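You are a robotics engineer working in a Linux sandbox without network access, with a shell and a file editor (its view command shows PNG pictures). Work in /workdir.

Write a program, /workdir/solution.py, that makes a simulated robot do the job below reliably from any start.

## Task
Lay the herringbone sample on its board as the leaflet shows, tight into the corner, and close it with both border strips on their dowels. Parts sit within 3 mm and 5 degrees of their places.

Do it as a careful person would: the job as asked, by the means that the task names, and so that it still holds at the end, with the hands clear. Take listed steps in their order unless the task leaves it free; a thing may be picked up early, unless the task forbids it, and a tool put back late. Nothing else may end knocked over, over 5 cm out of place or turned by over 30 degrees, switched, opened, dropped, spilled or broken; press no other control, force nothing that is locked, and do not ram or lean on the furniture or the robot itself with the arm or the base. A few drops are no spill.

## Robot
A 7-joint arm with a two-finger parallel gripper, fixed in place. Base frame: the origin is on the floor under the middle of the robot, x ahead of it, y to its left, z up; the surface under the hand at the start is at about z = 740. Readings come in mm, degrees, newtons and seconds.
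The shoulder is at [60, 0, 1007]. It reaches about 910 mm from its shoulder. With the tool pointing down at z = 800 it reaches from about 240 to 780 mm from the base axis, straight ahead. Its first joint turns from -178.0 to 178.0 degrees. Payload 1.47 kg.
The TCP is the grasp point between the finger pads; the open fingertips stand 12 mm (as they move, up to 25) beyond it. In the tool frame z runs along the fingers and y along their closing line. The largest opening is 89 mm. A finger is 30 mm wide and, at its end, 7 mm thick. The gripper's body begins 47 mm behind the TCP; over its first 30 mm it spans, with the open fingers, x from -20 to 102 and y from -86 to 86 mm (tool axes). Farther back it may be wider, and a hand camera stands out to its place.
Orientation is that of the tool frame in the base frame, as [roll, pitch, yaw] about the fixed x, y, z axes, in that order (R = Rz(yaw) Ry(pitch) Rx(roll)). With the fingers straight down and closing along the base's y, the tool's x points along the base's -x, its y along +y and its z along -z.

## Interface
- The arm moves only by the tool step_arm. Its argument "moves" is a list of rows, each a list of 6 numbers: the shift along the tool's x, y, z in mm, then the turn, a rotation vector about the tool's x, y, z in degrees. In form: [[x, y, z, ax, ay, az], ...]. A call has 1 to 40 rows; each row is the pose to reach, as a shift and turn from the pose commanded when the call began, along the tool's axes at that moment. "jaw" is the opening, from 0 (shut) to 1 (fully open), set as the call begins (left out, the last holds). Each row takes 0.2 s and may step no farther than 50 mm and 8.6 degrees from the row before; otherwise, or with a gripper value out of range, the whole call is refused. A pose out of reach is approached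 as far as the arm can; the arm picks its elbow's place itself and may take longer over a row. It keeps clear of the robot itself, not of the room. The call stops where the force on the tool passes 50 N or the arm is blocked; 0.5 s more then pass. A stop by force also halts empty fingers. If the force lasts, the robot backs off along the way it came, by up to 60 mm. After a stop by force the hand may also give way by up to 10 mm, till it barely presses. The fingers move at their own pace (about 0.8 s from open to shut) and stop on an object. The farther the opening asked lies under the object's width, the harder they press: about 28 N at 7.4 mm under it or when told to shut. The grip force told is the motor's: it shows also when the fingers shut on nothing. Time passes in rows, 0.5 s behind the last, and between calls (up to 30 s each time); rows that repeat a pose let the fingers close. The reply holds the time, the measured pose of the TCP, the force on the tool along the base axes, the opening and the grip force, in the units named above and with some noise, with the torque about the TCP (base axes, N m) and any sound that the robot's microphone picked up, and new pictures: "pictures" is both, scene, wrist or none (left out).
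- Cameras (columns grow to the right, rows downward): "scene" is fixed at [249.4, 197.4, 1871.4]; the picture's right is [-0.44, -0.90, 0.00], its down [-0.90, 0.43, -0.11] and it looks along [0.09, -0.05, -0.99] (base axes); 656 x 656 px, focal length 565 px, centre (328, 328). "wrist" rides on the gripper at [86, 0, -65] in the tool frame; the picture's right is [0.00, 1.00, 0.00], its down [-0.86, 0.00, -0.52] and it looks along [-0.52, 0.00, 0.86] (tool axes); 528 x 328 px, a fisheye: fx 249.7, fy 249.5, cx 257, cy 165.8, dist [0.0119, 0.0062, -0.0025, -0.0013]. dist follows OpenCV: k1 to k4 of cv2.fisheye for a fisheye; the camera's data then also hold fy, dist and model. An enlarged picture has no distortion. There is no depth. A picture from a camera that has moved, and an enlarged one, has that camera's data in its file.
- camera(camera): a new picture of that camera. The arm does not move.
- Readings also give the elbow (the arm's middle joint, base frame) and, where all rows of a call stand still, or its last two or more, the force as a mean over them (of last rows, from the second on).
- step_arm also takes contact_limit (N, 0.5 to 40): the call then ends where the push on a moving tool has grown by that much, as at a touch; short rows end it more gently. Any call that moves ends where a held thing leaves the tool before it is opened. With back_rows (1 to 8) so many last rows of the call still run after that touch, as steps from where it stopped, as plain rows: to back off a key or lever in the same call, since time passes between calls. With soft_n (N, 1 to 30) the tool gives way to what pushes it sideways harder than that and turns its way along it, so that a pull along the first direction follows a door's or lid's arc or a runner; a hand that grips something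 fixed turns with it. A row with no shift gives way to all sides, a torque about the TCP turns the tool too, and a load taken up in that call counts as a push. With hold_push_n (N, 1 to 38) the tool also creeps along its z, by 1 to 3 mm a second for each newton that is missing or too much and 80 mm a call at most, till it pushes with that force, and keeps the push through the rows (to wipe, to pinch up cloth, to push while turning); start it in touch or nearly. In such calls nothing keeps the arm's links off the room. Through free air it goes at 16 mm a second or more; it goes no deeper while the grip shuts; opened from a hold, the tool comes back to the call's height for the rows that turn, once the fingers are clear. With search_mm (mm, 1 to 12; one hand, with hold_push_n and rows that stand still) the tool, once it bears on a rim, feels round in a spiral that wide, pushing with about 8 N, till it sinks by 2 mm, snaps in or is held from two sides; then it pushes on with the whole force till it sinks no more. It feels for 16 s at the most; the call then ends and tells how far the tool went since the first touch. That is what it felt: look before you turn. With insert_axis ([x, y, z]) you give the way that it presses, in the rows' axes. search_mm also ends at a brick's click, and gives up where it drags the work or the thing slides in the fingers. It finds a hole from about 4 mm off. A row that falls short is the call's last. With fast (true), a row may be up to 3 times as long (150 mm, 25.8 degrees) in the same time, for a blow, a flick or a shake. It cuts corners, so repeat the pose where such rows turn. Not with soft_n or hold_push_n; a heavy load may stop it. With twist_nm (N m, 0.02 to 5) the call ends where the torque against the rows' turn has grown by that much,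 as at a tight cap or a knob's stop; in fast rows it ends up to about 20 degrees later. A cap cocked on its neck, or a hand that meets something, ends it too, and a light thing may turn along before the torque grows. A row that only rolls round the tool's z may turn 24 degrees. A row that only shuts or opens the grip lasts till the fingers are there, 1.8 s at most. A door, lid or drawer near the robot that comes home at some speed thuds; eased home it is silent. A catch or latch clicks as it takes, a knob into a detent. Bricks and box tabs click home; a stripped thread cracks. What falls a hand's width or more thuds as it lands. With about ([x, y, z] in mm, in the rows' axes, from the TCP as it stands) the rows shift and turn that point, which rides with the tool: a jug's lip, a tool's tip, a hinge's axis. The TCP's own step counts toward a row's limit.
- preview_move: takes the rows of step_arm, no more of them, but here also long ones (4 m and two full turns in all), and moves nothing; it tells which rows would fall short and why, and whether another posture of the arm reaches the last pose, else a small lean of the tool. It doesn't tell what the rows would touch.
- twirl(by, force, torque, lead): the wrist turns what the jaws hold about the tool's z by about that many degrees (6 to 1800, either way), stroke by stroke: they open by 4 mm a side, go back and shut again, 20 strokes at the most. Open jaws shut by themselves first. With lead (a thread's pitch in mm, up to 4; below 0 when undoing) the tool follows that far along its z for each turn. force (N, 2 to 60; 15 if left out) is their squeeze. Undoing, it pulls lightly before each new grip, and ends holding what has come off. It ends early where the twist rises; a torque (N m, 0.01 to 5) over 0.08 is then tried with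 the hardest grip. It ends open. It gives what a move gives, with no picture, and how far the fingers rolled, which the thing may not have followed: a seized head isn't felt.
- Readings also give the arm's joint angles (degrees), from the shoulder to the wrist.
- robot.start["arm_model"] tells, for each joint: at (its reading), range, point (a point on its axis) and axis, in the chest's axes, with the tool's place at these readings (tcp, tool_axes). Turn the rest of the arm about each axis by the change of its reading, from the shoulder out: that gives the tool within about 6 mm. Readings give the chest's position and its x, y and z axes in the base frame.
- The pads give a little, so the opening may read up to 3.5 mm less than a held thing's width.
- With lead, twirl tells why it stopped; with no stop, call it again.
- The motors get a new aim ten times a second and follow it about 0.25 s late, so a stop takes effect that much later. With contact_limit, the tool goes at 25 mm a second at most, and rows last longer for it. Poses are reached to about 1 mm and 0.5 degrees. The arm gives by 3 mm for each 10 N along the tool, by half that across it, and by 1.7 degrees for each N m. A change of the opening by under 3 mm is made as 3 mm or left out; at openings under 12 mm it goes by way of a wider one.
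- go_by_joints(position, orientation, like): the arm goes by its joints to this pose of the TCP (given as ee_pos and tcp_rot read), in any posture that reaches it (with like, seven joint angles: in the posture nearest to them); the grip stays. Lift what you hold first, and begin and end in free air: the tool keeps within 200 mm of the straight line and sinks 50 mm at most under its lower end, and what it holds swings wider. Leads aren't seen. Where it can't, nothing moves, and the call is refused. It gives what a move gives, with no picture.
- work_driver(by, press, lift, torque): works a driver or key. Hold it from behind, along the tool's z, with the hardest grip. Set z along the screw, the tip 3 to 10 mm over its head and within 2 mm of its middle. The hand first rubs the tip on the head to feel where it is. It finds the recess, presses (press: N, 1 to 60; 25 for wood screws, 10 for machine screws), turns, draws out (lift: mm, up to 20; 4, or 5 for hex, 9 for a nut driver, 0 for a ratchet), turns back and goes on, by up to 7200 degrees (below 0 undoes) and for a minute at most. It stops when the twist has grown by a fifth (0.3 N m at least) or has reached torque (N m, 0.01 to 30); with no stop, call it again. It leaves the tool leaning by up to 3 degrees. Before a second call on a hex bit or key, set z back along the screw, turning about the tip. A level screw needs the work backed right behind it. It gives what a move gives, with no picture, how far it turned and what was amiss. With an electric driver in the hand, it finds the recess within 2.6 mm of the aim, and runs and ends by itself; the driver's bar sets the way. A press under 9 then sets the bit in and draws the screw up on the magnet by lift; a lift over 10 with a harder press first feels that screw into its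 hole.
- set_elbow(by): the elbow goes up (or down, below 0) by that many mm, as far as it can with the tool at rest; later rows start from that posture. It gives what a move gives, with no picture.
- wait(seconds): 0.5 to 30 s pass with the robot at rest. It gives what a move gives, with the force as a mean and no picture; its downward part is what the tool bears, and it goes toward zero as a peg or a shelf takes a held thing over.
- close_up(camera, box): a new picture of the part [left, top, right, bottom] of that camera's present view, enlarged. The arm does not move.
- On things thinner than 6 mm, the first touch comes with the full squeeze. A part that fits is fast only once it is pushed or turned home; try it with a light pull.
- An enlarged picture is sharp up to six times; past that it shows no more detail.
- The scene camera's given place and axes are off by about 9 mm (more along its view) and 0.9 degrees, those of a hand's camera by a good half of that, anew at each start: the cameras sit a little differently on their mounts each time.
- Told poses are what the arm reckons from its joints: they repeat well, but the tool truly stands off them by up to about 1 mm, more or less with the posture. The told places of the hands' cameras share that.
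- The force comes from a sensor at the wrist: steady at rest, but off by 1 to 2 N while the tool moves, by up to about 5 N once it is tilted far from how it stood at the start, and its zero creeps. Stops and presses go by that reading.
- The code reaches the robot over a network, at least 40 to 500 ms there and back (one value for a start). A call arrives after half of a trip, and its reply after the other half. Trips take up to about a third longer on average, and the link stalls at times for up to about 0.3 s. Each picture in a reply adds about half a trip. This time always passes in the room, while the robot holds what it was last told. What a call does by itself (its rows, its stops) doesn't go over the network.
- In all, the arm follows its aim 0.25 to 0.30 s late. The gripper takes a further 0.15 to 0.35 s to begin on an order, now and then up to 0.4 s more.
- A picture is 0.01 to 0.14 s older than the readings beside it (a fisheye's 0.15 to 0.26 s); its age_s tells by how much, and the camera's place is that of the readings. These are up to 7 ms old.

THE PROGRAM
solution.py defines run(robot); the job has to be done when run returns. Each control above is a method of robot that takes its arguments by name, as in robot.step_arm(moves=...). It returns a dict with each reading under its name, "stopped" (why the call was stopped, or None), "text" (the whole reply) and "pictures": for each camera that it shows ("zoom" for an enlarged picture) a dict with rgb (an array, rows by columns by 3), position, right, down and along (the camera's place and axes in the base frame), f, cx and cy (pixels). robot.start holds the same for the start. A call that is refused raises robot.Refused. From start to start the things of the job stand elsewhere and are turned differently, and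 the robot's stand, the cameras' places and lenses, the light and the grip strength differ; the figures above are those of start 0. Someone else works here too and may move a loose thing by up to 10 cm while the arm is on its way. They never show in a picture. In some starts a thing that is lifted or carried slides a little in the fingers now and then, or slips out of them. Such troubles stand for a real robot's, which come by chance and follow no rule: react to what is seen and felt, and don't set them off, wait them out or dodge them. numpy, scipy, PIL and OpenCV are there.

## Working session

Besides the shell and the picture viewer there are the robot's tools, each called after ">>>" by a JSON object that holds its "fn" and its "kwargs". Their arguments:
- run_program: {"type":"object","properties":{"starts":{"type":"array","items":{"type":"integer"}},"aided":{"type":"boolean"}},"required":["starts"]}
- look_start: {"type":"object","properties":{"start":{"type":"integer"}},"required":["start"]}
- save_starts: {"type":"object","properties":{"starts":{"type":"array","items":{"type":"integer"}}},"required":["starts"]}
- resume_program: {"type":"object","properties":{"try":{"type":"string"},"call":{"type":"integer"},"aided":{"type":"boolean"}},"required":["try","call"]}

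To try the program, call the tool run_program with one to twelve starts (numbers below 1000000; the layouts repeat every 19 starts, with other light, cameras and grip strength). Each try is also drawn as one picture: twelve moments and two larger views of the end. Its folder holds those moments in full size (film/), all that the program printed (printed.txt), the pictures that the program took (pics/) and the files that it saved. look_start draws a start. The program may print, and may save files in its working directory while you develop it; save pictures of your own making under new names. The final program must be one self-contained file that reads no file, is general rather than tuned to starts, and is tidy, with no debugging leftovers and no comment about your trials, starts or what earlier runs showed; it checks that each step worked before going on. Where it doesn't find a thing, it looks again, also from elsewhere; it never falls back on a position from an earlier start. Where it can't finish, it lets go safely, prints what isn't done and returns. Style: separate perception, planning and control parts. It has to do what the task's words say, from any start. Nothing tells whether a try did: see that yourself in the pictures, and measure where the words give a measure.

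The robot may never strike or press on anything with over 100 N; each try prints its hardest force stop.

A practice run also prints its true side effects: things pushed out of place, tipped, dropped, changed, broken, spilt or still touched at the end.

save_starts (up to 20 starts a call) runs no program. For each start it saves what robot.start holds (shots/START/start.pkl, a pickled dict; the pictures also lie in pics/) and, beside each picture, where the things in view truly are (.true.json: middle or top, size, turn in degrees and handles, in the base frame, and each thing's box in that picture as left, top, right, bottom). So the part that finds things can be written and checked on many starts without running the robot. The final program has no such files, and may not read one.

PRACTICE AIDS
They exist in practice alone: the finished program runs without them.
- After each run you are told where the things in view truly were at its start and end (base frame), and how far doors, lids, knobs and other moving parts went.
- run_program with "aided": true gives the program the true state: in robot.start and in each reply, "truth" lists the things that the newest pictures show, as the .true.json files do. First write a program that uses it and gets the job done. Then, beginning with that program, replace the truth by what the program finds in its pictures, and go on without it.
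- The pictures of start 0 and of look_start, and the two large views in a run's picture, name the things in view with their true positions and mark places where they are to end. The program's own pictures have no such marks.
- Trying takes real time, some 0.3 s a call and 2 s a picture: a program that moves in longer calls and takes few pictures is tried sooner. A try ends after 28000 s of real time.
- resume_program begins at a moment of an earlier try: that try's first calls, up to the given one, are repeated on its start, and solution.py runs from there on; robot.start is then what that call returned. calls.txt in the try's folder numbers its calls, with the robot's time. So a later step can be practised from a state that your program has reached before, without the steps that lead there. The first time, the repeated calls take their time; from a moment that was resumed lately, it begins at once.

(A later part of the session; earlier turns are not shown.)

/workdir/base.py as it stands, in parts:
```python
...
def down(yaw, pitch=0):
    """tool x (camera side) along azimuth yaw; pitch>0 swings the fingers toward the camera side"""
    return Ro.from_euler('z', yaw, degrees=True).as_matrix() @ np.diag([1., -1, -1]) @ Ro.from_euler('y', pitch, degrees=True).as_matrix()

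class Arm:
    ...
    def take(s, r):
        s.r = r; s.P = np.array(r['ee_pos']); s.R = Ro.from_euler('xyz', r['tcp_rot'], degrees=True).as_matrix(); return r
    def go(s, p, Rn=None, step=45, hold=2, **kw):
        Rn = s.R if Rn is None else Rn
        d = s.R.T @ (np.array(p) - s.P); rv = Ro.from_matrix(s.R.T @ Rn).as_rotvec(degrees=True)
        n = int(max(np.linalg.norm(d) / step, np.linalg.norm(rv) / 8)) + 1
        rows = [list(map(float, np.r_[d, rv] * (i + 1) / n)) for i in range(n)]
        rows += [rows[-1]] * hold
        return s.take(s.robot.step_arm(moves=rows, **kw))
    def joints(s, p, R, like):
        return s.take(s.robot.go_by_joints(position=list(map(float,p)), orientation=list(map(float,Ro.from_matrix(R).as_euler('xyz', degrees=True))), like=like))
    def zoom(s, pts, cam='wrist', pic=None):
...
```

View /workdir/v/a.png

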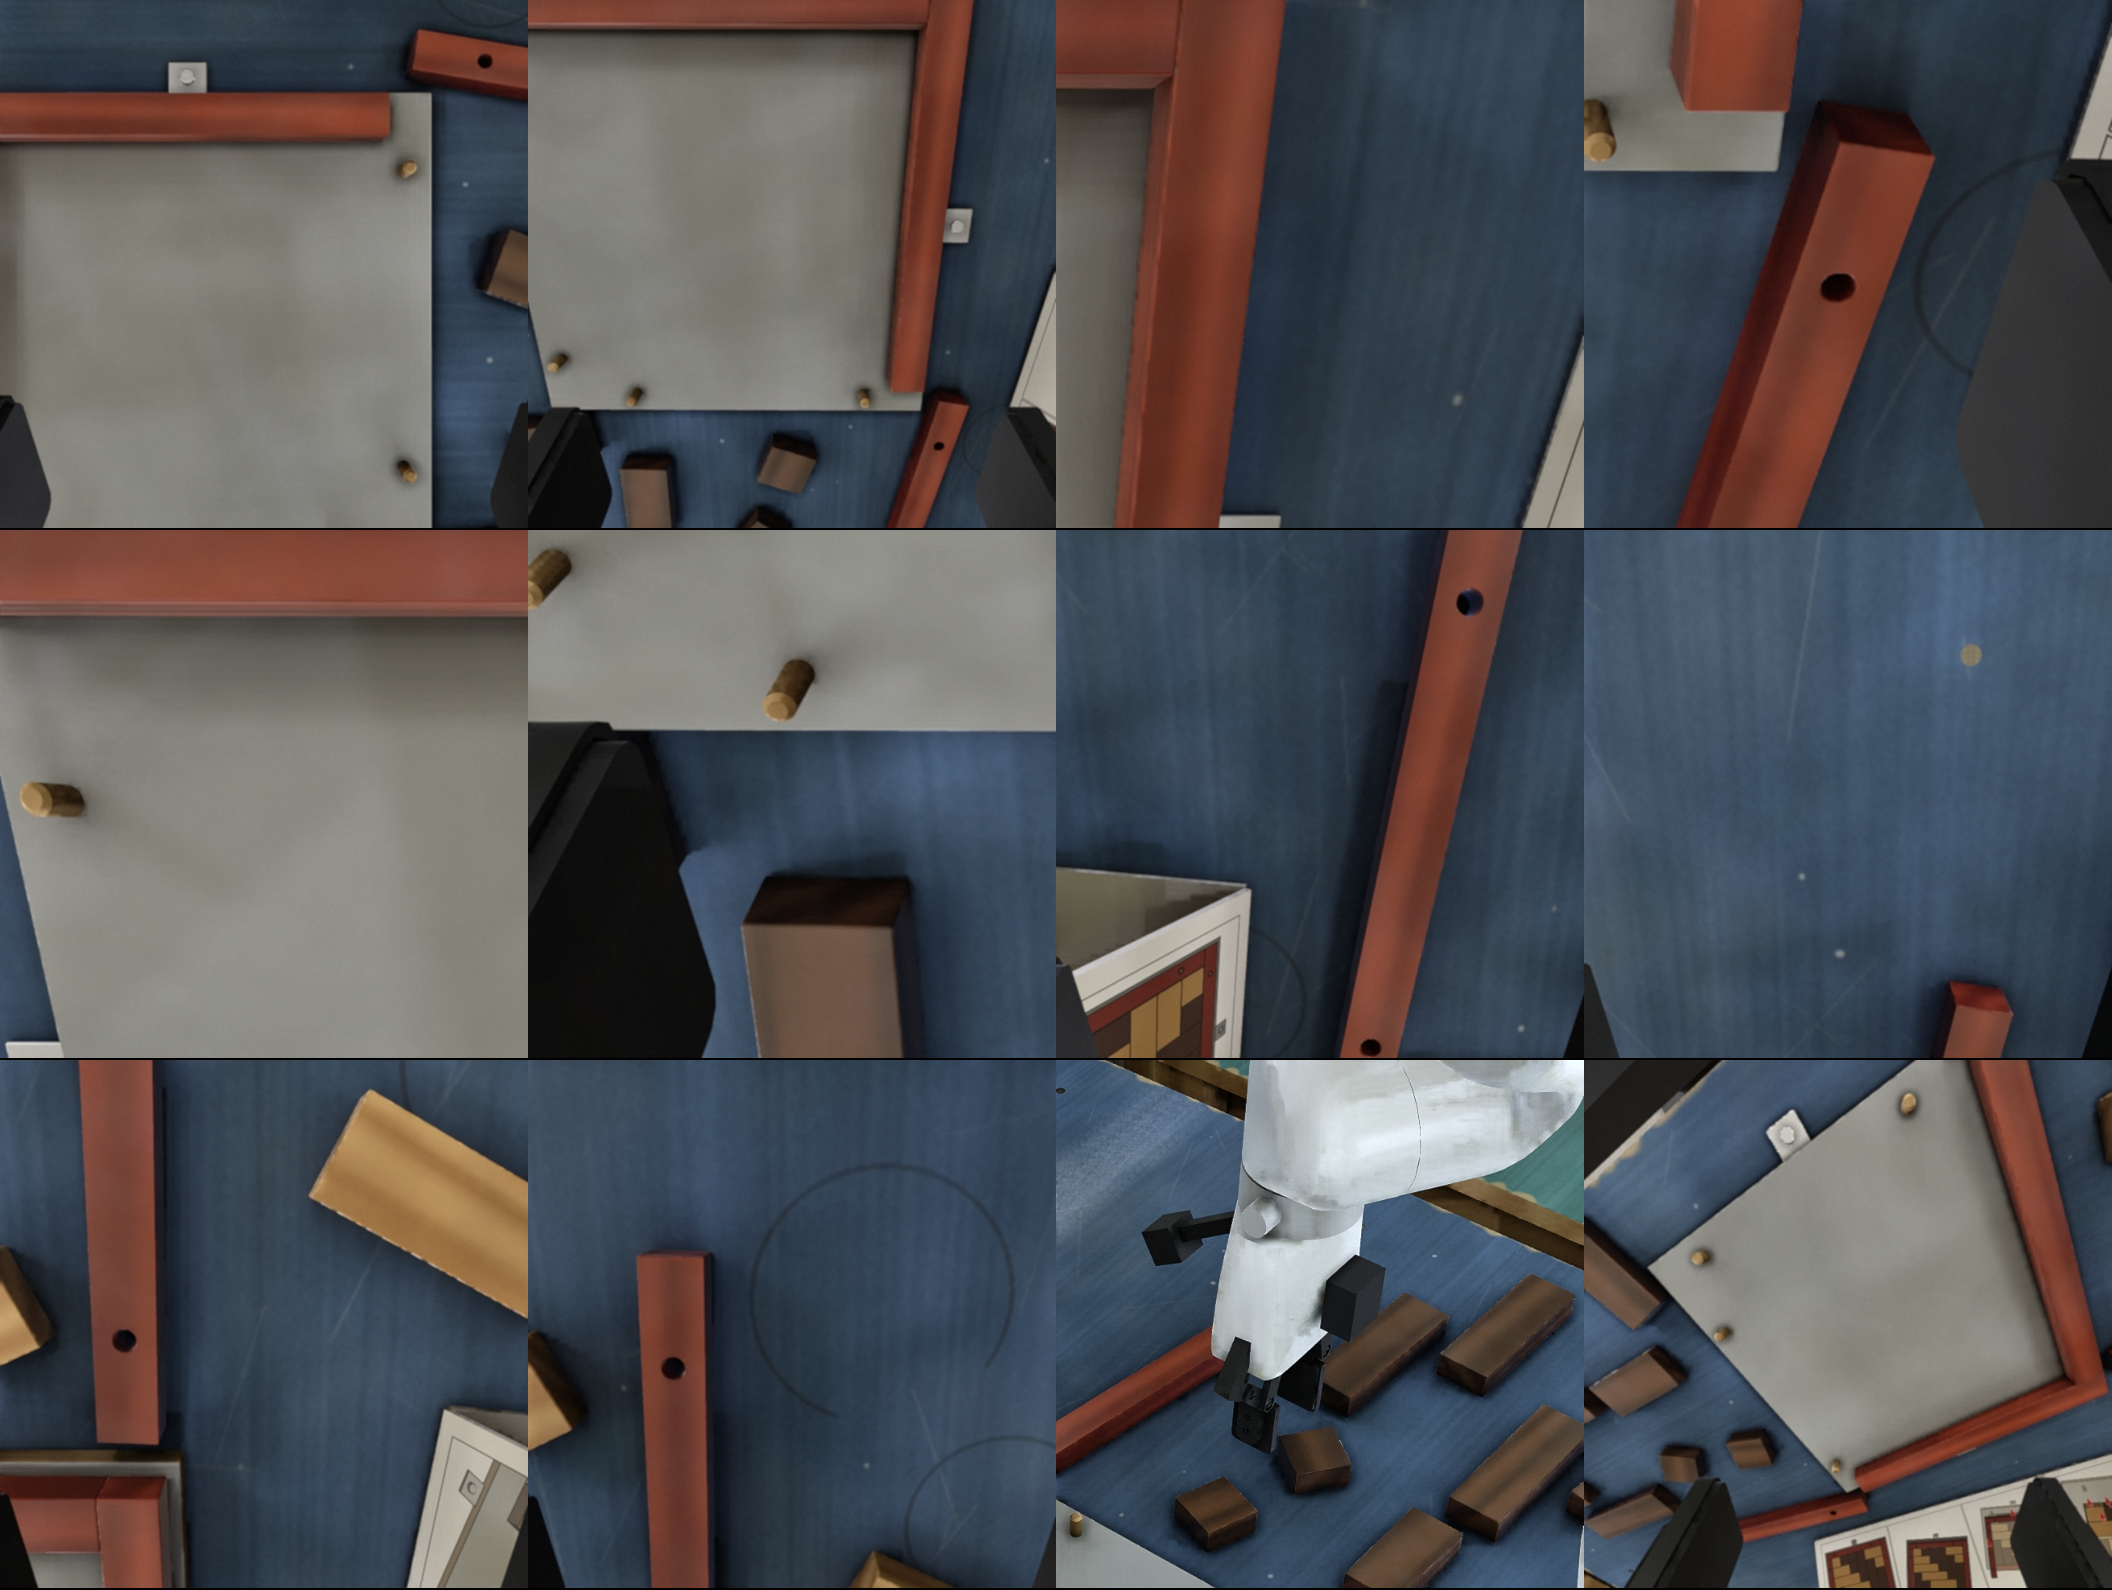

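```bash
cd /workdir; cat > geo.py <<'E'
import numpy as np, pickle, cv2
from scipy.spatial.transform import Rotation as Ro
out=pickle.load(open('runs/004_start10/explore.pkl','rb'))
for z in out[:31:3]:
    A=np.array([z['right'],z['down'],z['along']])
    print(np.round(z['R'].T@(z['position']-z['P']),2), np.round((A@z['R']).ravel(),4), z['box'], z['f'],z['cx'],z['cy'])
def ortho(z,x0,x1,y0,y1,h,s):
    X,Y=np.meshgrid(np.arange(x1,x0,-s),np.arange(y1,y0,-s),indexing='ij')
    A=np.array([z['right'],z['down'],z['along']])
    q=(np.stack([X,Y,X*0+h],-1)-z['position'])@A.T
    uv=(q[...,:2]/q[...,2:]*z['f']+[z['cx']-.5,z['cy']-.5]).astype(np.float32)
    return cv2.remap(z['rgb'],uv[...,0],uv[...,1],cv2.INTER_LINEAR)
ims=[ortho(out[k],230,600,-110,260,752,.5) for k in (0,6,17)]
for im in ims:
    for k in range(0,740,100):
        cv2.line(im,(k,0),(k,10),(255,255,0));cv2.line(im,(0,k),(10,k),(255,255,0))
cv2.imwrite('v/a.png',np.hstack(ims)[...,::-1])
E
python3 geo.py
```

```text
[ 86.89  -0.59 -65.1 ] [ 1.000e-03  1.000e+00 -7.000e-04 -8.551e-01  5.000e-04 -5.185e-01
 -5.185e-01  1.100e-03  8.551e-01] [150, 60, 362, 272] 547.7 266.6 263.2
[ 86.78   0.6  -65.43] [ 0.000e+00  1.000e+00  8.000e-04 -8.553e-01  5.000e-04 -5.181e-01
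 -5.182e-01 -7.000e-04  8.553e-01] [295, 208, 370, 265] 1473.1 -228.1 -195.0
[ 86.03   0.33 -65.15] [-1.000e-04  1.000e+00  1.300e-03 -8.556e-01  6.000e-04 -5.177e-01
 -5.176e-01 -1.100e-03  8.556e-01] [100, 0, 392, 264] 332.5 290.2 337.4
[ 85.99   0.47 -65.15] [-3.000e-04  1.000e+00  1.300e-03 -8.556e-01  4.000e-04 -5.177e-01
 -5.177e-01 -1.200e-03  8.556e-01] [227, 0, 359, 100] 809.2 114.3 709.8
[ 85.82  -0.27 -65.42] [ 1.600e-03  1.000e+00  0.000e+00 -8.564e-01  1.300e-03 -5.163e-01
 -5.163e-01  8.000e-04  8.564e-01] [131, 50, 379, 253] 451.2 268.9 297.7
[ 85.82  -0.27 -65.42] [ 1.800e-03  1.000e+00  1.000e-04 -8.564e-01  1.500e-03 -5.162e-01
 -5.163e-01  9.000e-04  8.564e-01] [295, 204, 370, 262] 1479.4 -229.0 -173.2
[ 8.589e+01 -7.000e-02 -6.536e+01] [ 1.100e-03  1.000e+00  2.000e-04 -8.569e-01  1.000e-03 -5.155e-01
 -5.155e-01  4.000e-04  8.569e-01] [238, 220, 329, 286] 1308.9 107.4 -232.1
[ 8.596e+01 -2.000e-02 -6.525e+01] [ 1.300e-03  1.000e+00  2.000e-04 -8.569e-01  1.000e-03 -5.154e-01
 -5.154e-01  5.000e-04  8.569e-01] [165, 0, 287, 98] 885.3 402.6 750.9
[ 86.7   -0.63 -65.3 ] [ 7.000e-04  1.000e+00 -2.300e-03 -8.553e-01 -6.000e-04 -5.180e-01
 -5.180e-01  2.300e-03  8.553e-01] [314, 28, 405, 124] 989.6 -226.8 698.1
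[ 86.14  -0.55 -65.11] [ 1.100e-03  1.000e+00  0.000e+00 -8.565e-01  1.000e-03 -5.161e-01
 -5.161e-01  5.000e-04  8.566e-01] [152, 67, 357, 247] 575.1 271.2 288.5
[ 86.96   0.54 -65.09] [ 4.000e-04  1.000e+00  1.700e-03 -8.548e-01  1.200e-03 -5.190e-01
 -5.190e-01 -1.300e-03  8.548e-01] [154, 67, 358, 247] 578.3 266.8 288.6
```

View /workdir/v/a.png

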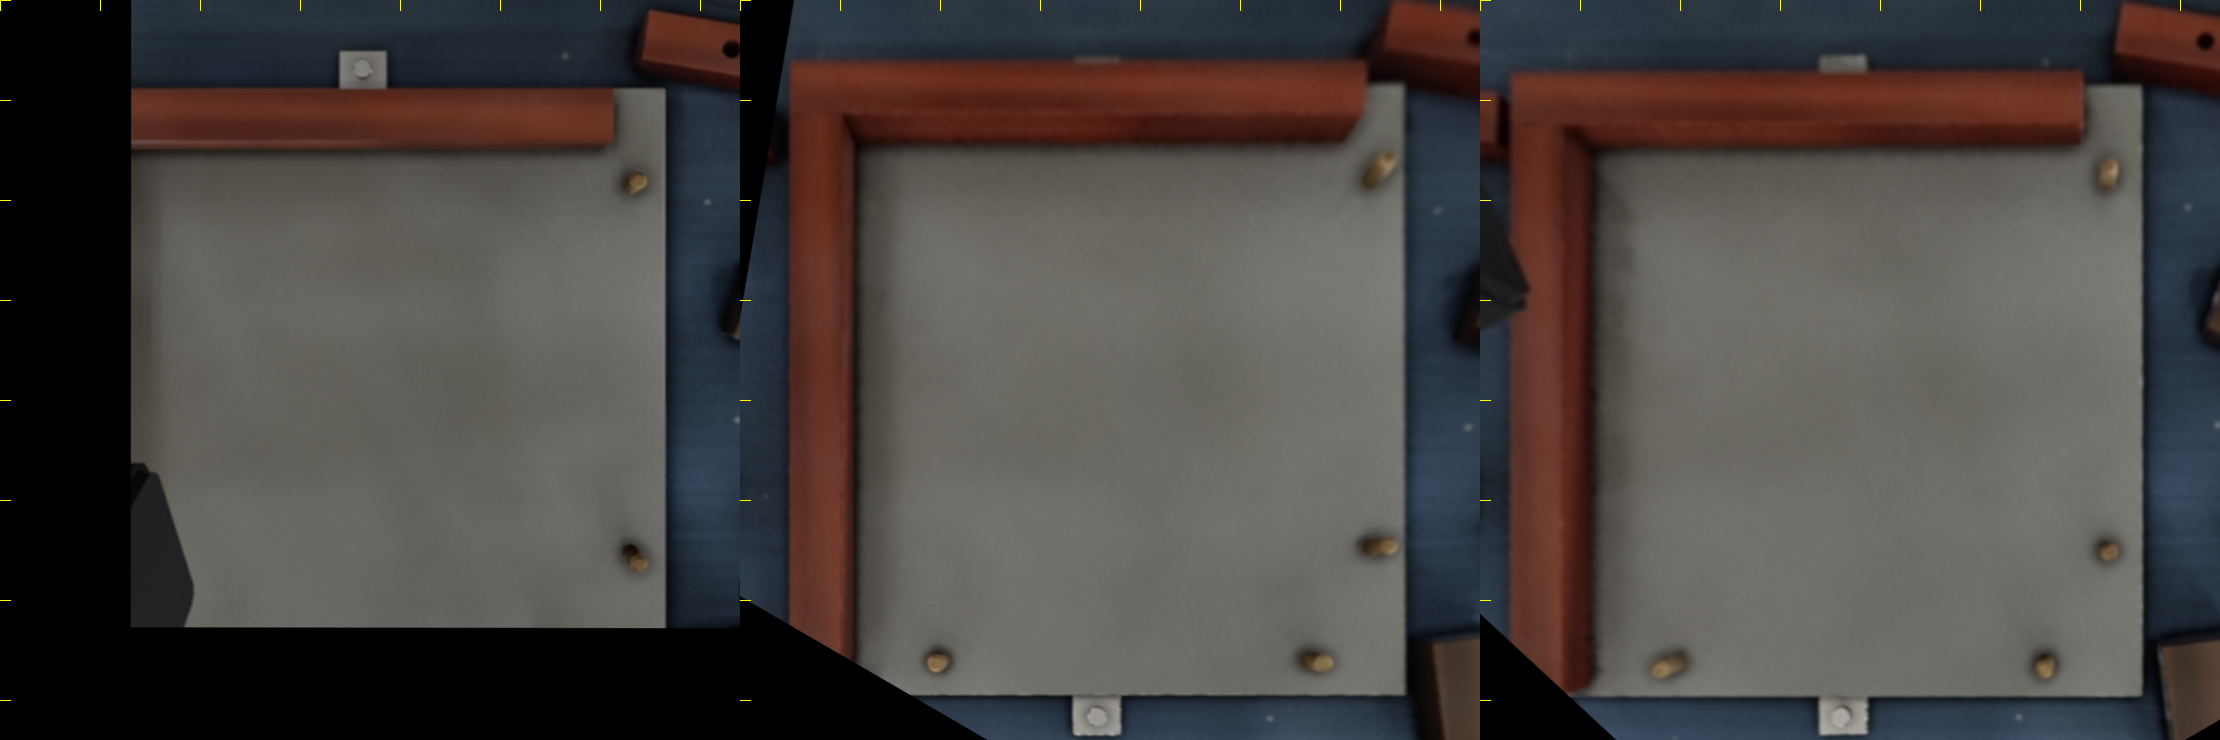

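```bash
cd /workdir; cat > geo2.py <<'E'
import numpy as np, pickle, cv2, sys
from scipy.spatial.transform import Rotation as Ro
from scipy.optimize import least_squares
from scipy.ndimage import map_coordinates
out=pickle.load(open('runs/004_start10/explore.pkl','rb'))[:31]
mode=sys.argv[1]
names='x y z yaw tx ty tz rx ry rz w h Lu Lv u0 u1 v0 v1 df c'.split()
p=np.array([526,205,752,0, 0,0,0,0,0,0, 25,19,243,268,-30,274,-30,274,0,0.])
A0=np.array([[0,1,0],[-.856,0,-.517],[-.517,0,.856]]);A0=Ro.from_matrix(A0).as_matrix()
def proj(z,p,X):
    if mode=='cam':
        A=Ro.from_matrix(np.array([z['right'],z['down'],z['along']])).as_matrix(); c=z['position']
    else:
        A=A0@z['R'].T; c=z['P']+z['R']@[86.2,0,-65.2]
    q=((X-c)@A.T-p[4:7])@Ro.from_rotvec(p[7:10],degrees=True).as_matrix()
    return q[:,:2]/q[:,2:]*z['f']*(1+p[18]/100)+[z['cx']-.5+p[19],z['cy']-.5+p[19]]
def world(p,L):
    a=np.radians(p[3]); U=np.array([np.sin(a),-np.cos(a),0]);V=np.array([-np.cos(a),-np.sin(a),0])
    return p[:3]+L[:,:1]*U+L[:,1:2]*V+L[:,2:]*[0,0,1]
def segs(p):
    w,h,Lu,Lv,u0,u1,v0,v1=p[10:18]
    return np.array([[[-w,-w,h],[Lu,-w,h]],[[0,0,h],[Lu,0,h]],[[Lu,-w,h],[Lu,0,h]],[[-w,-w,h],[-w,Lv,h]],[[0,0,h],[0,Lv,h]],[[-w,Lv,h],[0,Lv,h]],
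      [[u1,v0,0],[u1,v1,0]],[[0,v1,0],[u1,v1,0]],[[Lu,v0,0],[u1,v0,0]],[[u0,v0,0],[Lu,v0,0]],[[u0,v0,0],[u0,v1,0]]],float)
def pts(p,k,t):
    s=segs(p); return world(p,s[k,0]+(s[k,1]-s[k,0])*t[:,None])
for z in out: z['g']=cv2.GaussianBlur(z['rgb'].astype(np.float32),(0,0),.8)
for rng in (4,3,2,1.5,1.2,1.2):
    obs=[]
    for z in out:
        s=segs(p);K=[];T=[]
        cl=z['position']-p[:3]; cu,cv_=-cl[1],-cl[0]
        for k in range(len(s)):
            if k==9 and cv_>-20: continue
            if k==10 and cu>-20: continue
            L=np.linalg.norm(s[k,1]-s[k,0]);n=max(int(L/5),4)
            K+=[k]*n;T+=list(np.linspace(3/L,1-3/L,n))
        K=np.array(K);T=np.array(T);X=pts(p,K,T)
        uv=proj(z,p,X);d=proj(z,p,pts(p,K,T+.001))-uv;d/=np.linalg.norm(d,axis=1)[:,None];n=d[:,::-1]*[1,-1]
        sc=z['f']/((X-z['position'])@z['along'])
        ok=(uv>12).all(1)&(uv<516).all(1)&(sc>0)
        K,T,uv,n,d,sc=K[ok],T[ok],uv[ok],n[ok],d[ok],sc[ok]
        if not len(K): continue
        o=np.linspace(-1,1,41)[None]*rng*sc[:,None]
        def prof(o): 
            return np.mean([np.stack([map_coordinates(z['g'][...,c],[uv[:,1:]+n[:,1:]*o+d[:,1:]*e,uv[:,:1]+n[:,:1]*o+d[:,:1]*e],order=1,mode='nearest') for c in range(3)],-1) for e in(-3,0,3)],0)
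        g=np.linalg.norm(prof(o+.7)-prof(o-.7),axis=2)
        j=g.argmax(1);ok=(j>1)&(j<39)&(g.max(1)>8)
        w=np.clip(g-.7*g.max(1)[:,None],0,None);off=(w*o).sum(1)/np.maximum(w.sum(1),1e-9)
        obs.append((z,K[ok],T[ok],(uv+n*off[:,None])[ok],n[ok],sc[ok]))
    def res(p):
        return np.concatenate([((proj(z,p,pts(p,K,T))-uv)*n).sum(1)/sc for z,K,T,uv,n,sc in obs]+[p[4:7]/50,p[7:10]/5,[p[18]*float(sys.argv[2]),p[19]*float(sys.argv[2])]])
    r=least_squares(res,p,loss='cauchy',f_scale=.3);p=r.x
print(dict(zip(names,np.round(p,2).tolist())),len(r.fun),np.median(abs(r.fun)))
for z,K,T,uv,n,sc in obs[::3]:
    e=((proj(z,p,pts(p,K,T))-uv)*n).sum(1)/sc
    print(round(z['f']),[(int(k),round(float(np.median(e[K==k])),2)) for k in np.unique(K)])
pickle.dump(p,open('geo_p.pkl','wb'))
# rectified dowels and strip
def rect(z,u,v,h,r,s):
    g=np.arange(-r,r+s/2,s);U,V=np.meshgrid(u+g,v+g);X=world(p,np.c_[U.ravel(),V.ravel(),U.ravel()*0+h])
    uv=proj(z,p,X).astype(np.float32).reshape(len(g),len(g),2)
    if uv.min()<0 or uv.max()>527: return None
    im=cv2.remap(z['rgb'],uv[...,0],uv[...,1],cv2.INTER_CUBIC)
    cv2.circle(im,(len(g)//2,len(g)//2),int(4/s),(0,255,0));cv2.circle(im,(len(g)//2,len(g)//2),1,(0,255,0))
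    return im
rows=[]
for u,v in ((41,255.5),(226,255.5),(255.5,15),(255.5,200)):
    l=[x for x in (rect(z,u,v,14,12,.1) for z in sorted(out,key=lambda z:-z['f'])) if x is not None][:7]
    l+=[l[0]*0]*(7-len(l));rows.append(np.hstack(l))
cv2.imwrite('v/a.png',cv2.convertScaleAbs(np.vstack(rows)[...,::-1],alpha=1.4))
E
python3 geo2.py tool 100 | head -1; python3 geo2.py cam 0.01 | head -1; python3 geo2.py cam 100
```

```text
{'x': 525.41, 'y': 120.37, 'z': 752.41, 'yaw': 0.3, 'tx': -1.79, 'ty': -1.28, 'tz': 1.9, 'rx': -0.12, 'ry': 0.18, 'rz': -0.23, 'w': 24.26, 'h': 18.92, 'Lu': 161.06, 'Lv': 15172513.42, 'u0': -113.98, 'u1': 191.16, 'v0': -30.11, 'v1': 272.6, 'df': 0.07, 'c': 0.1} 1497 0.12104888253128468Traceback (most recent call last):
  File "/workdir/geo2.py", line 36, in <module>
    K+=[k]*n;T+=list(np.linspace(3/L,1-3/L,n))
       ~~~^~
MemoryError
```

View /workdir/v/a.png

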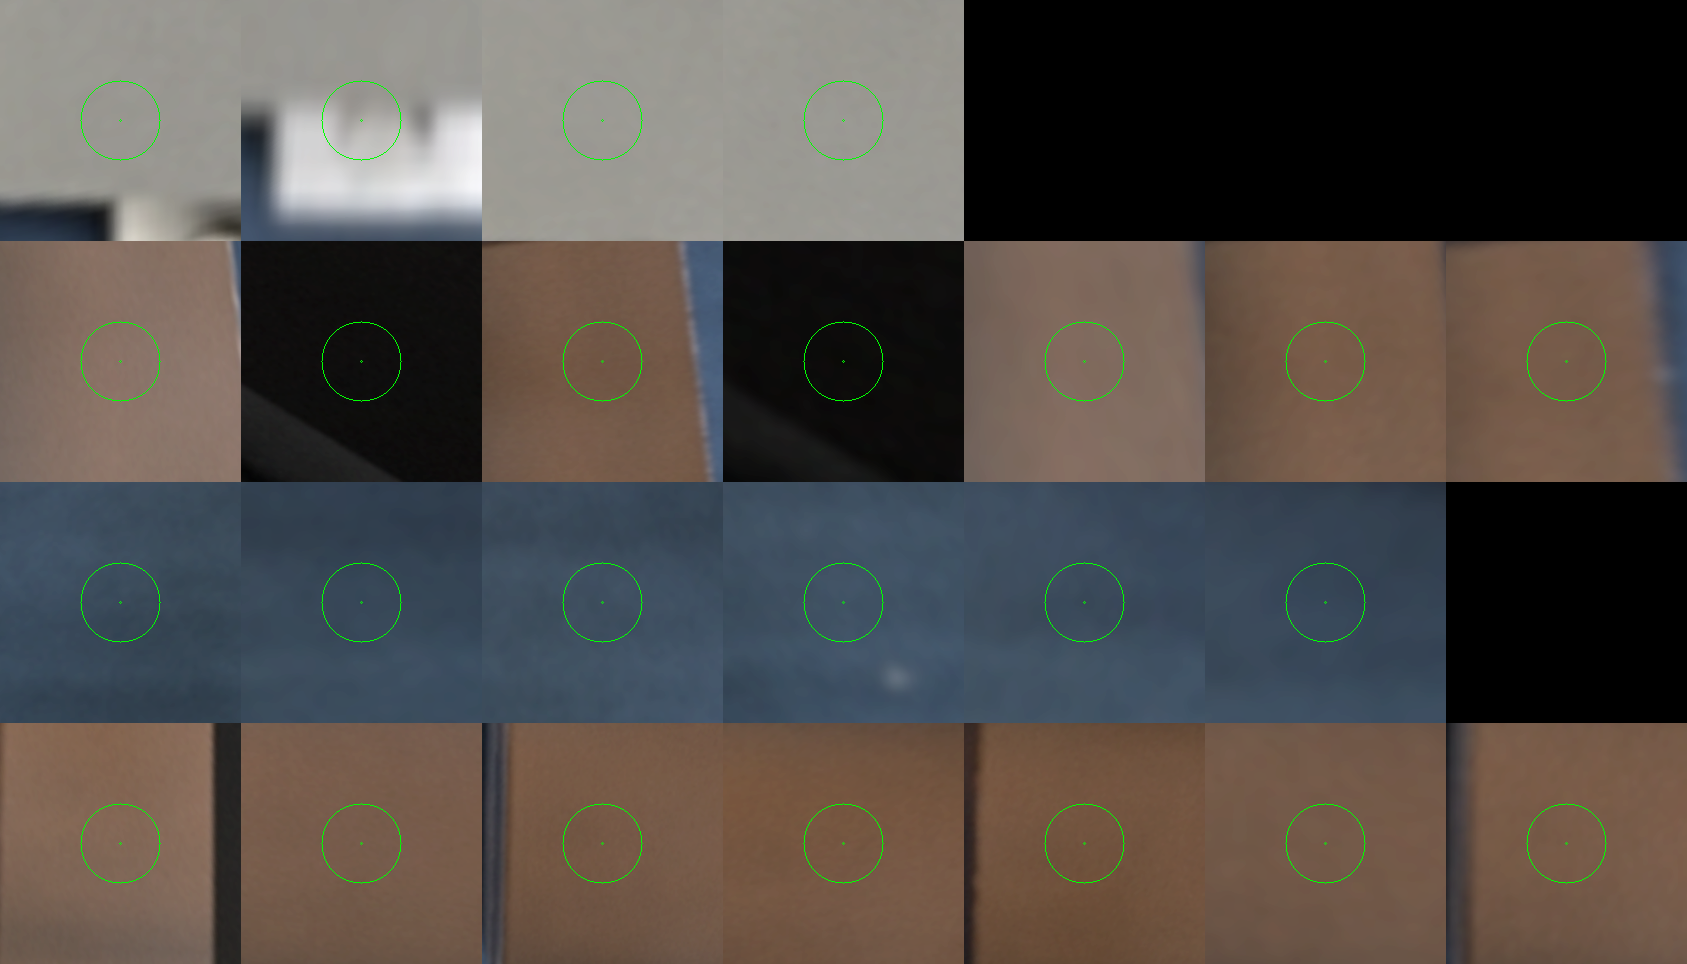

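```bash
cd /workdir; sed -i 's/+\[p\[4:7\]\/50/+[(p-pk)\/30,p[4:7]\/50/; s/    r=least_squares/    pk=p.copy();r=least_squares/' geo2.py; python3 geo2.py tool 100 | head -1; python3 geo2.py cam 0.01 | head -1; python3 geo2.py cam 100
```

```text
{'x': 525.27, 'y': 200.37, 'z': 751.85, 'yaw': 0.01, 'tx': -1.08, 'ty': -1.61, 'tz': 5.12, 'rx': -0.15, 'ry': 0.06, 'rz': -0.0, 'w': 23.73, 'h': 19.47, 'Lu': 240.75, 'Lv': 268.79, 'u0': -34.57, 'u1': 270.64, 'v0': -29.6, 'v1': 270.43, 'df': 0.0, 'c': 0.0} 2308 0.1724568806673858
{'x': 525.39, 'y': 200.38, 'z': 752.27, 'yaw': 0.03, 'tx': -1.28, 'ty': -1.72, 'tz': 3.87, 'rx': -0.19, 'ry': 0.09, 'rz': 0.03, 'w': 23.79, 'h': 19.08, 'Lu': 240.79, 'Lv': 356.94, 'u0': -34.86, 'u1': 270.75, 'v0': -29.73, 'v1': 270.65, 'df': 0.29, 'c': 0.1} 2327 0.1441639023821197
{'x': 525.41, 'y': 200.39, 'z': 752.39, 'yaw': 0.02, 'tx': -1.29, 'ty': -1.45, 'tz': 4.58, 'rx': -0.13, 'ry': 0.08, 'rz': 0.03, 'w': 23.78, 'h': 19.11, 'Lu': 240.81, 'Lv': 359.8, 'u0': -34.82, 'u1': 270.79, 'v0': -29.74, 'v1': 270.68, 'df': 0.0, 'c': 0.0} 2321 0.14041405274298688
548 [(0, 0.0), (1, 0.04), (2, 0.15), (6, 0.17), (8, 0.1)]
1473 [(0, -0.24), (1, 0.77), (2, 0.11), (6, 0.0), (8, 0.08)]
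332 [(0, 0.05), (1, 0.58), (2, -0.1), (3, -0.0), (4, 0.07), (6, -0.08), (7, 0.13), (8, -0.26)]
809 [(4, 0.12), (7, -0.02)]
451 [(0, -0.02), (1, -0.15), (2, -0.05), (3, -0.02), (4, -0.06), (6, -0.05), (7, 0.06), (8, -0.03)]
1479 [(4, -0.34)]
1309 [(0, 0.13), (1, -0.28), (4, -0.18)]
885 [(6, 0.04), (7, -0.1)]
990 [(0, 0.11), (1, -0.46), (2, 0.39), (6, 0.19), (8, 0.15), (9, 0.01)]
575 [(0, 0.19), (1, -0.14), (3, -0.06), (4, 0.27), (9, -0.08), (10, 0.0)]
```

View /workdir/v/a.png

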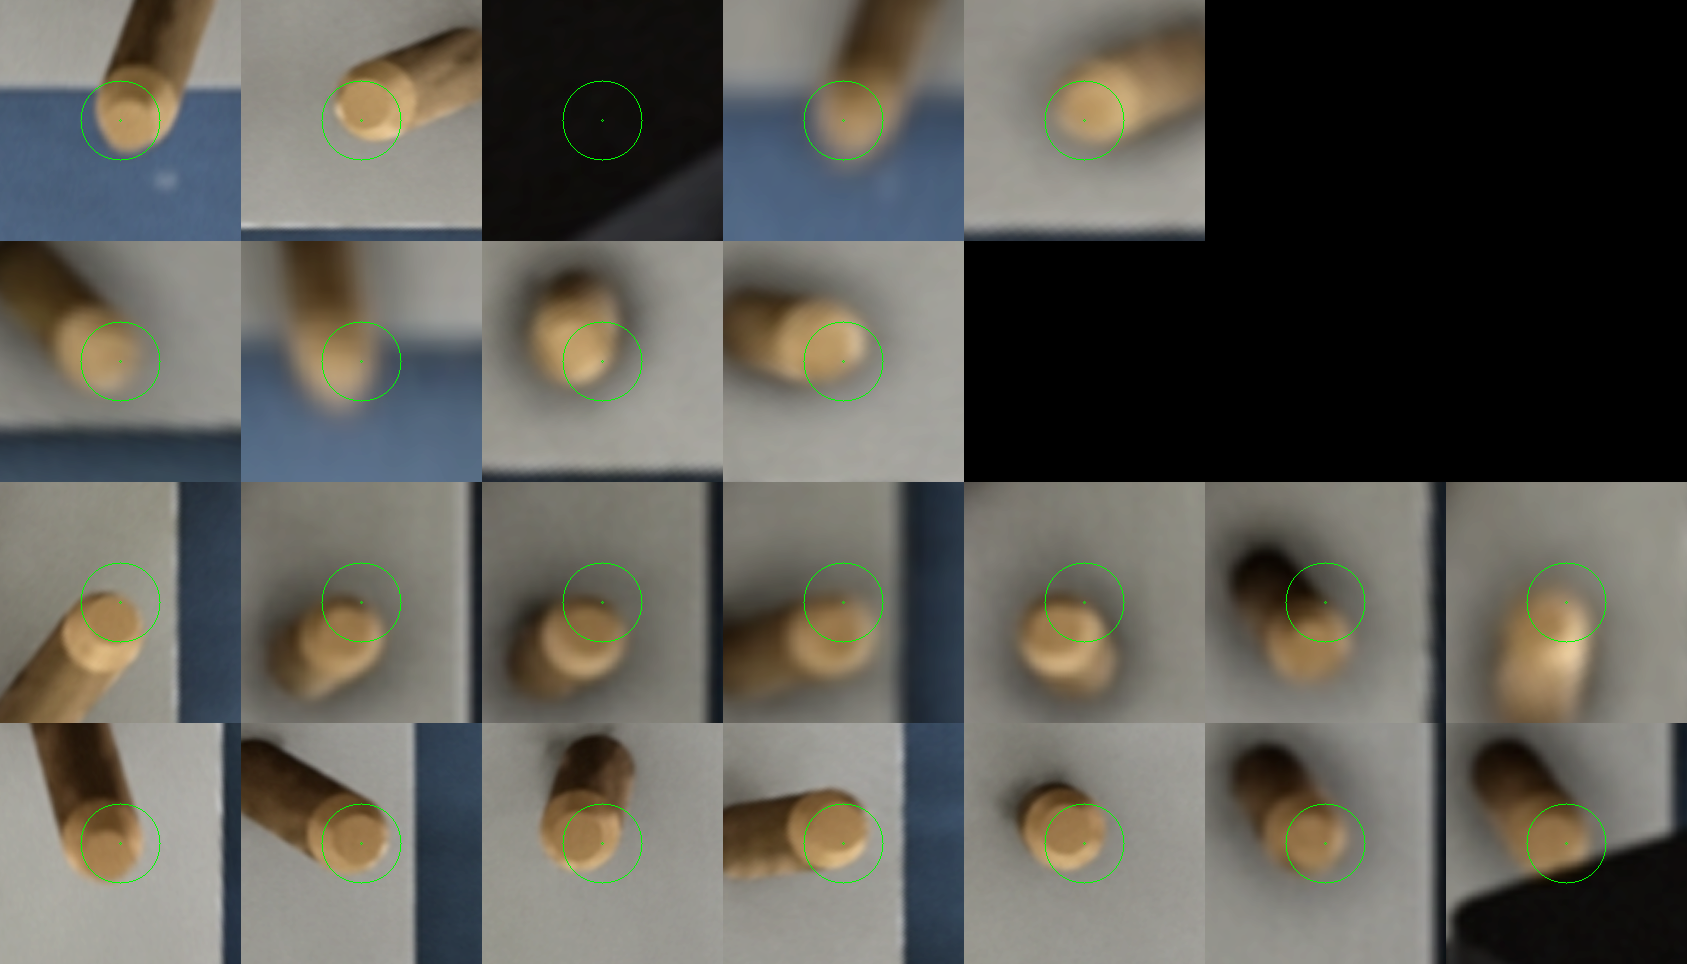

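```bash
cd /workdir; cat base.py > solution.py; cat >> solution.py <<'E'

def box(c, h):
    return [[c[0]+a*h, c[1]+b*h, c[2]] for a in (-1,1) for b in (-1,1)]
def tip(w): return np.interp(w,[0,18,27,40,44,53,71,89],[24.4,25.3,25,24.1,23.8,22.6,18.5,12.4])
def B(u,v,h): return np.array([525.4-v,200.4-u,752+h])
def run(robot):
    a = Arm(robot); out = []
    r = a.joints([430, 30, 1000], down(0), [0, -10, 0, 120, 0, 70, 0])
    def brief(t,r): print(t, 'uvh', np.round([200.4-a.P[1],525.4-a.P[0],a.P[2]-752],1), r['tcp_rot'], r['force'], r['gripper_width'], r['grip_force'], (r['stopped'] or '')[:45], r['time'])
    for (u,v) in ((41.5,253.6),(224,253.6),(253.6,18),(253.6,199.7)):
        for yaw in (-80,0,80):
            R=down(yaw,0); c=B(u,v,15)
            p=c-R@[-.35,0,.937]*170-R@[86,0,-65]
            if p[0]<290: continue
            a.go(p,R,hold=3); out.append(a.zoom(box(c,35)))
    for c,yaw in (([565,-110,759],-90),([565,-110,759],0),([545,-290,759],-90),([545,-290,759],0),([550,-200,759],0),([550,-200,759],-90)):
        R=down(yaw,0); c=np.array(c)
        a.go(c-R@[-.35,0,.937]*(330 if c[1]==-200 else 200)-R@[86,0,-65],R,hold=3); out.append(a.zoom(box(c,140 if c[1]==-200 else 60)))
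    # finger profile against left fence (u=0) and far fence (v=0)
    for jaw in (0,.5):
      for h in (2,8,14,17):
        z=h+tip(jaw*89)
        a.go(B(60,60,z+30),down(0),jaw=jaw,hold=3); a.go(B(20+jaw*45,60,z))
        brief('back %s %s'%(jaw,h),a.go(B(0,60,z),step=2,hold=0,contact_limit=5))
        if jaw==0:
            a.go(B(60,25,z))
            brief('side %s %s'%(jaw,h),a.go(B(60,5,z),step=2,hold=0,contact_limit=5))
        a.go(B(60,60,z))
    # pick an oak block
    c=np.array([405,440,759.]); R=down(88)
    a.go(B(60,60,120)); a.go(c+[0,0,80],R,jaw=.7,hold=3); out.append(a.zoom(box(c,80)))
    brief('down',a.go(c+[0,0,-13+tip(38)],step=10,contact_limit=8,hold=0))
    r=a.take(robot.step_arm(moves=[[0]*6],jaw=0)); brief('shut',r); print(r['text'])
    brief('lift',a.go(a.P+[0,0,45],pictures='wrist'))
    brief('carry',a.go(B(64,34,6+tip(38)+30),down(90),step=30)); out.append(a.zoom(box(a.P-[0,0,11],70)))
    brief('set',a.go(B(64,34,6+tip(38)-4),step=3,contact_limit=4,hold=0))
    r=a.take(robot.step_arm(moves=[[0]*6],jaw=47/89,pictures='wrist')); brief('open',r)
    a.go(a.P+[0,0,25]);a.go(B(64,68,25+25),jaw=0,hold=4);a.go(B(64,68,30))
    brief('push v',a.go(B(64,42,30),step=2,contact_limit=6,hold=0)); print(a.r['text'])
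    a.go(B(64,55,30));a.go(B(145,55,30),jaw=.16);a.go(B(145,20,30))
    brief('push u',a.go(B(130,20,30),step=2,contact_limit=6,hold=0))
    a.go(B(145,20,30));a.go(B(80,20,140),hold=3); out.append(a.zoom(box(B(60,20,19),90)))
    a.go(B(100,240,80),down(0));brief('near',a.go(B(100,285,30))); print(a.r['text'])
    brief('near',a.go(B(190,290,30))); print(a.r['joint angles'])
    brief('near',a.go(B(190,300,60),down(90))); print(a.r['joint angles'])
    pickle.dump(out, open('explore.pkl', 'wb'))
E
```

```text
(no output)
```

>>> {"fn": "run_program", "kwargs": {"starts": [10], "aided": true}}

```text
start 10: the program ran to its end; ended at 163 s after 90 calls; force stops 2, the hardest at 68 N; side effects: none; picture: runs/005_start10/film.png
truly, at the start (base frame, mm): long oak block middle [254.0, 437.0, 749.0], turned -81.0 degrees; square walnut block middle [446.0, -126.0, 749.0], turned -110.0 degrees; long walnut block middle [239.0, -338.0, 749.0], turned -99.0 degrees; long oak block middle [328.0, 475.0, 749.0], turned -91.0 degrees; square oak block middle [476.0, 448.0, 749.0], turned -154.0 degrees; short walnut block middle [244.0, -103.0, 749.0], turned 7.0 degrees; long walnut block middle [307.0, -287.0, 749.0], turned -92.0 degrees; long oak block middle [405.0, 440.0, 749.0], turned -92.0 degrees; short oak block middle [239.0, 303.0, 749.0], turned 32.0 degrees; long walnut block middle [387.0, -407.0, 749.0], turned 88.0 degrees; long walnut block middle [449.0, -330.0, 749.0], turned -94.0 degrees; long oak block middle [668.0, 325.0, 749.0], turned -28.0 degrees; short walnut block middle [324.0, -165.0, 749.0], turned -91.0 degrees; short oak block middle [352.0, 311.0, 749.0], turned -90.0 degrees; square walnut block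 middle [424.0, -210.0, 749.0], turned -37.0 degrees; square oak block middle [479.0, 291.0, 749.0], turned 25.0 degrees
truly, at the end (base frame, mm): long oak block middle [254.0, 437.0, 749.0], turned -81.0 degrees; square walnut block middle [446.0, -126.0, 749.0], turned -110.0 degrees; long oak block middle [328.0, 475.0, 749.0], turned -91.0 degrees; square oak block middle [476.0, 448.0, 749.0], turned -154.0 degrees; short walnut block middle [244.0, -103.0, 749.0], turned 7.0 degrees; long oak block middle [490.0, 119.0, 761.0], turned -74.0 degrees; short oak block middle [239.0, 303.0, 749.0], turned 32.0 degrees; long walnut block middle [387.0, -407.0, 749.0], turned 88.0 degrees; long walnut block middle [449.0, -330.0, 749.0], turned -94.0 degrees; long oak block middle [668.0, 325.0, 749.0], turned -28.0 degrees; short oak block middle [352.0, 311.0, 749.0], turned -90.0 degrees; square walnut block middle [424.0, -210.0, 749.0], turned -37.0 degrees; square oak block middle [479.0, 291.0, 749.0], turned 25.0 degrees; cherry border strip middle [556.0, -188.0, 749.0], turned 80.0 degrees; cherry border strip middle [540.0, 374.0, 749.0], turned -92.0 degrees
.4, 88.0] [-0.2, 0.0, -0.3] 39.5 27.4  131.4
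time: 131.4
ee_pos: [405.1, 440.7, 770.8]
tcp_rot: [180.0, 0.4, 88.0]
force: [-0.2, 0.0, -0.3]
mean force: [-0.19, -0.19, -0.16]
ft_torque: [0.06, -0.07, -0.01]
gripper_width: 39.5
grip_force: 27.4
joint angles: [29.4, 35.5, 25.1, 105.8, -21.3, 43.6, -21.9]
elbow: [231.0, 121.8, 1218.2]
joints allow a turn about the tool's z of: [240.0, -170.0]
chest position: [0.0, 0.1, 1007.0]
chest axes: [[1.0, 0.0, 0.0], [0.0, 1.0, 0.0], [0.0, 0.0, 1.0]]
lift uvh [-239.9  120.    63.7] [180.0, 0.4, 87.9] [-0.2, -0.2, -1.0] 39.5 28.4  132.8
carry uvh [63.7 34.3 58.7] [-179.9, -0.1, 90.0] [0.0, 0.2, -0.8] 39.5 27.8  136.1
set uvh [63.9 34.  31.1] [-180.0, 0.0, 90.1] [-0.3, -0.2, 0.5] 39.5 27.7 stopped in row 11: the force on the tool chan 139.1
open uvh [64.2 35.9 30.3] [-179.8, 0.0, 90.1] [-2.9, -0.1, -0.2] 46.4 0.1  140.3
push v uvh [64.4 52.7 30. ] [-179.9, -0.4, 90.1] [-0.9, -0.1, -0.1] 0.0 21.0 stopped in row 11: the force on the tool chan 147.3
time: 147.3
ee_pos: [472.7, 136.0, 782.0]
tcp_rot: [-179.9, -0.4, 90.1]
force: [-0.9, -0.1, -0.1]
ft_torque: [0.02, -0.03, -0.01]
gripper_width: 0.0
grip_force: 21.0
joint angles: [-4.4, 13.6, 21.9, 136.2, -8.8, 31.5, -65.6]
elbow: [177.1, 10.9, 1280.0]
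joints allow a turn about the tool's z of: [250.0, -150.0]
chest position: [0.0, 0.1, 1007.0]
chest axes: [[1.0, 0.0, 0.0], [0.0, 1.0, 0.0], [0.0, 0.0, 1.0]]
stopped in row 11: the force on the tool changed by as much as was asked; the commanded pose now lies on the row's line, as far along as the tool got
push u uvh [146.5  52.3  29.4] [-178.5, -0.3, 90.2] [-3.5, -0.2, 2.1] 14.4 0.1 stopped in row 4: the force on the tool chang 152.3
near uvh [ 99.1 285.3  30.3] [179.9, -0.1, 0.2] [-0.2, 0.1, -0.2] 14.1 0.2  160.8
time: 160.8
ee_pos: [240.1, 101.3, 782.3]
tcp_rot: [179.9, -0.1, 0.2]
force: [-0.2, 0.1, -0.2]
mean force: [-0.1, 0.37, -0.59]
ft_torque: [-0.01, -0.04, 0.0]
gripper_width: 14.1
grip_force: 0.2
joint angles: [15.3, -33.5, 23.8, 180.6, 23.9, 32.9, 14.9]
elbow: [-63.1, -12.1, 1278.0]
joints allow a turn about the tool's z of: [0.0, -250.0]
chest position: [0.0, 0.1, 1007.0]
chest axes: [[1.0, 0.0, 0.0], [0.0, 1.0, 0.0], [0.0, 0.0, 1.0]]
stops so far: 2, the hardest at 68 N
near uvh [103.3 285.8  30.2] [179.9, -0.1, 0.2] [0.0, -0.2, -0.5] 14.1 0.0  161.6
[15.0, -34.3, 23.2, 181.1, 23.7, 33.3, 14.1]
near uvh [103.1 285.6  30.3] [179.9, -0.1, 0.2] [0.1, -0.1, -0.5] 14.1 0.1  162.5
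[15.0, -34.3, 23.2, 181.1, 23.7, 33.3, 14.2]
```

```bash
cd /workdir; head -15 runs/005_start10/printed.txt | cut -c1-150; python3 -c "
import cv2,numpy as np,pickle,glob
out=pickle.load(open('runs/005_start10/explore.pkl','rb'))
print(len(out),[round(z['f']) for z in out])
print(out[12]['truth'])
ims=[out[k]['rgb'][...,::-1] for k in (-3,-2,-1)]+[cv2.imread(f) for f in sorted(glob.glob('runs/005_start10/pics/*wrist.png'))[1:]]
o=np.zeros((530*2,528*3,3),np.uint8)
for i,x in enumerate(ims):
    o[(i//3)*530:(i//3)*530+x.shape[0],(i%3)*528:(i%3)*528+x.shape[1]]=x
cv2.imwrite('v/a.png',cv2.convertScaleAbs(o,alpha=1.3)[:860])
" | cut -c1-1500
```

```text
back 0 2 uvh [13.2 60.  26.8] [179.9, 0.1, 0.1] [0.0, -0.9, -0.1] 0.0 22.5 stopped in row 7: the force on the tool chang 56.9
side 0 2 uvh [59.4 15.  26.4] [179.9, 0.1, 0.0] [-1.2, -0.2, 0.4] 0.0 22.6 stopped in row 9: the force on the tool chang 60.7
back 0 8 uvh [13.4 59.4 32.4] [179.9, 0.1, -0.1] [0.0, -0.7, -0.2] 0.0 22.8 stopped in row 7: the force on the tool chang 66.9
side 0 8 uvh [59.5 15.2 31.5] [-179.9, 0.1, 0.0] [-0.6, -0.2, 0.0] 0.0 22.5 stopped in row 8: the force on the tool chang 70.6
back 0 14 uvh [ 6.6 59.9 38.7] [-179.9, -0.1, 0.0] [-0.6, -1.0, 0.2] 0.0 22.8 stopped in row 11: the force on the tool chan 77.4
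side 0 14 uvh [59.7 15.  38. ] [-179.9, -0.1, 0.0] [-1.0, -0.2, 0.1] 0.0 22.8 stopped in row 8: the force on the tool chang 81.0
back 0 17 uvh [ 6.7 59.5 41.2] [179.9, 0.0, -0.1] [0.0, -0.8, -0.1] 0.0 23.0 stopped in row 10: the force on the tool chan 87.9
side 0 17 uvh [59.7 15.  41.1] [179.9, 0.3, 0.0] [-0.7, -0.2, -0.5] 0.0 22.8 stopped in row 8: the force on the tool chang 91.6
back 0.5 2 uvh [35.8 59.7 26.1] [179.9, 0.1, -0.2] [-0.4, -2.7, 0.3] 44.1 0.0 stopped in row 7: the force on the tool chang 97.7
back 0.5 8 uvh [31.9 59.6 31.7] [-179.7, -0.4, -0.1] [-0.6, -2.2, 1.0] 44.5 0.1 stopped in row 9: the force on the tool chang 104.0
back 0.5 14 uvh [23.  60.  37.3] [179.6, 0.0, 0.0] [-0.7, -2.2, 0.1] 44.8 0.1 stopped in row 14: the force on the tool chan 111.2
back 0.5 17 uvh [ 0.1 59.5 41.2] [-179.6, 0.0, 0.1] [0.0, -0.8, 1.3] 44.8 0.0  120.2
down uvh [-240.2  120.4   18.4] [180.0, 0.4, 87.6] [-0.2, -0.3, -0.3] 62.3 0.0  130.0
shut uvh [-240.3  120.3   18.8] [180.0, 0.4, 88.0] [-0.2, 0.0, -0.3] 39.5 27.4  131.4
time: 131.4
15 [1030, 1130, 1052, 1031, 1133, 1042, 741, 732, 725, 734, 481, 481, 414, 253, 428]
[{'name': 'long oak block', 'centre': [254.0, 437.0, 749.0], 'size': [120.0, 40.0, 19.0], 'yaw': -81.0, 'tilt': 0, 'foot_top_z': [740.0, 759.0]}, {'name': 'square walnut block', 'centre': [446.0, -126.0, 749.0], 'size': [40.0, 40.0, 19.0], 'yaw': -110.0, 'tilt': 0, 'foot_top_z': [740.0, 759.0]}, {'name': 'long walnut block', 'centre': [239.0, -338.0, 749.0], 'size': [120.0, 40.0, 19.0], 'yaw': -99.0, 'tilt': 0, 'foot_top_z': [740.0, 759.0]}, {'name': 'long oak block', 'centre': [328.0, 475.0, 749.0], 'size': [120.0, 40.0, 19.0], 'yaw': -91.0, 'tilt': 0, 'foot_top_z': [740.0, 759.0]}, {'name': 'square oak block', 'centre': [476.0, 448.0, 749.0], 'size': [40.0, 40.0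, 19.0], 'yaw': -154.0, 'tilt': 0, 'foot_top_z': [740.0, 759.0]}, {'name': 'short walnut block', 'centre': [244.0, -103.0, 749.0], 'size': [80.0, 40.0, 19.0], 'yaw': 7.0, 'tilt': 0, 'foot_top_z': [740.0, 759.0]}, {'name': 'long walnut block', 'centre': [307.0, -287.0, 749.0], 'size': [120.0, 40.0, 19.0], 'yaw': -92.0, 'tilt': 0, 'foot_top_z': [740.0, 759.0]}, {'name': 'long oak block', 'centre': [405.0, 440.0, 749.0], 'size': [120.0, 40.0, 19.0], 'yaw': -92.0, 'tilt': 0, 'foot_top_z': [740.0, 759.0]}, {'name': 'short oak block', 'centre': [239.0, 303.0, 749.0], 'size': [80.0, 40.0, 19.0], 'yaw': 32.0, 'tilt': 0, 'foot_top_z': [740.0, 759.0]}, {'name': 'long walnut block', 'centre': [387.0, -407.0, 749.0], 'size': [120.0, 40.0, 19.0], 'yaw': 88.0, 'tilt': 0, 'foot_top_z': [740.0, 759.0]}, {'name': 'long walnut block',
```

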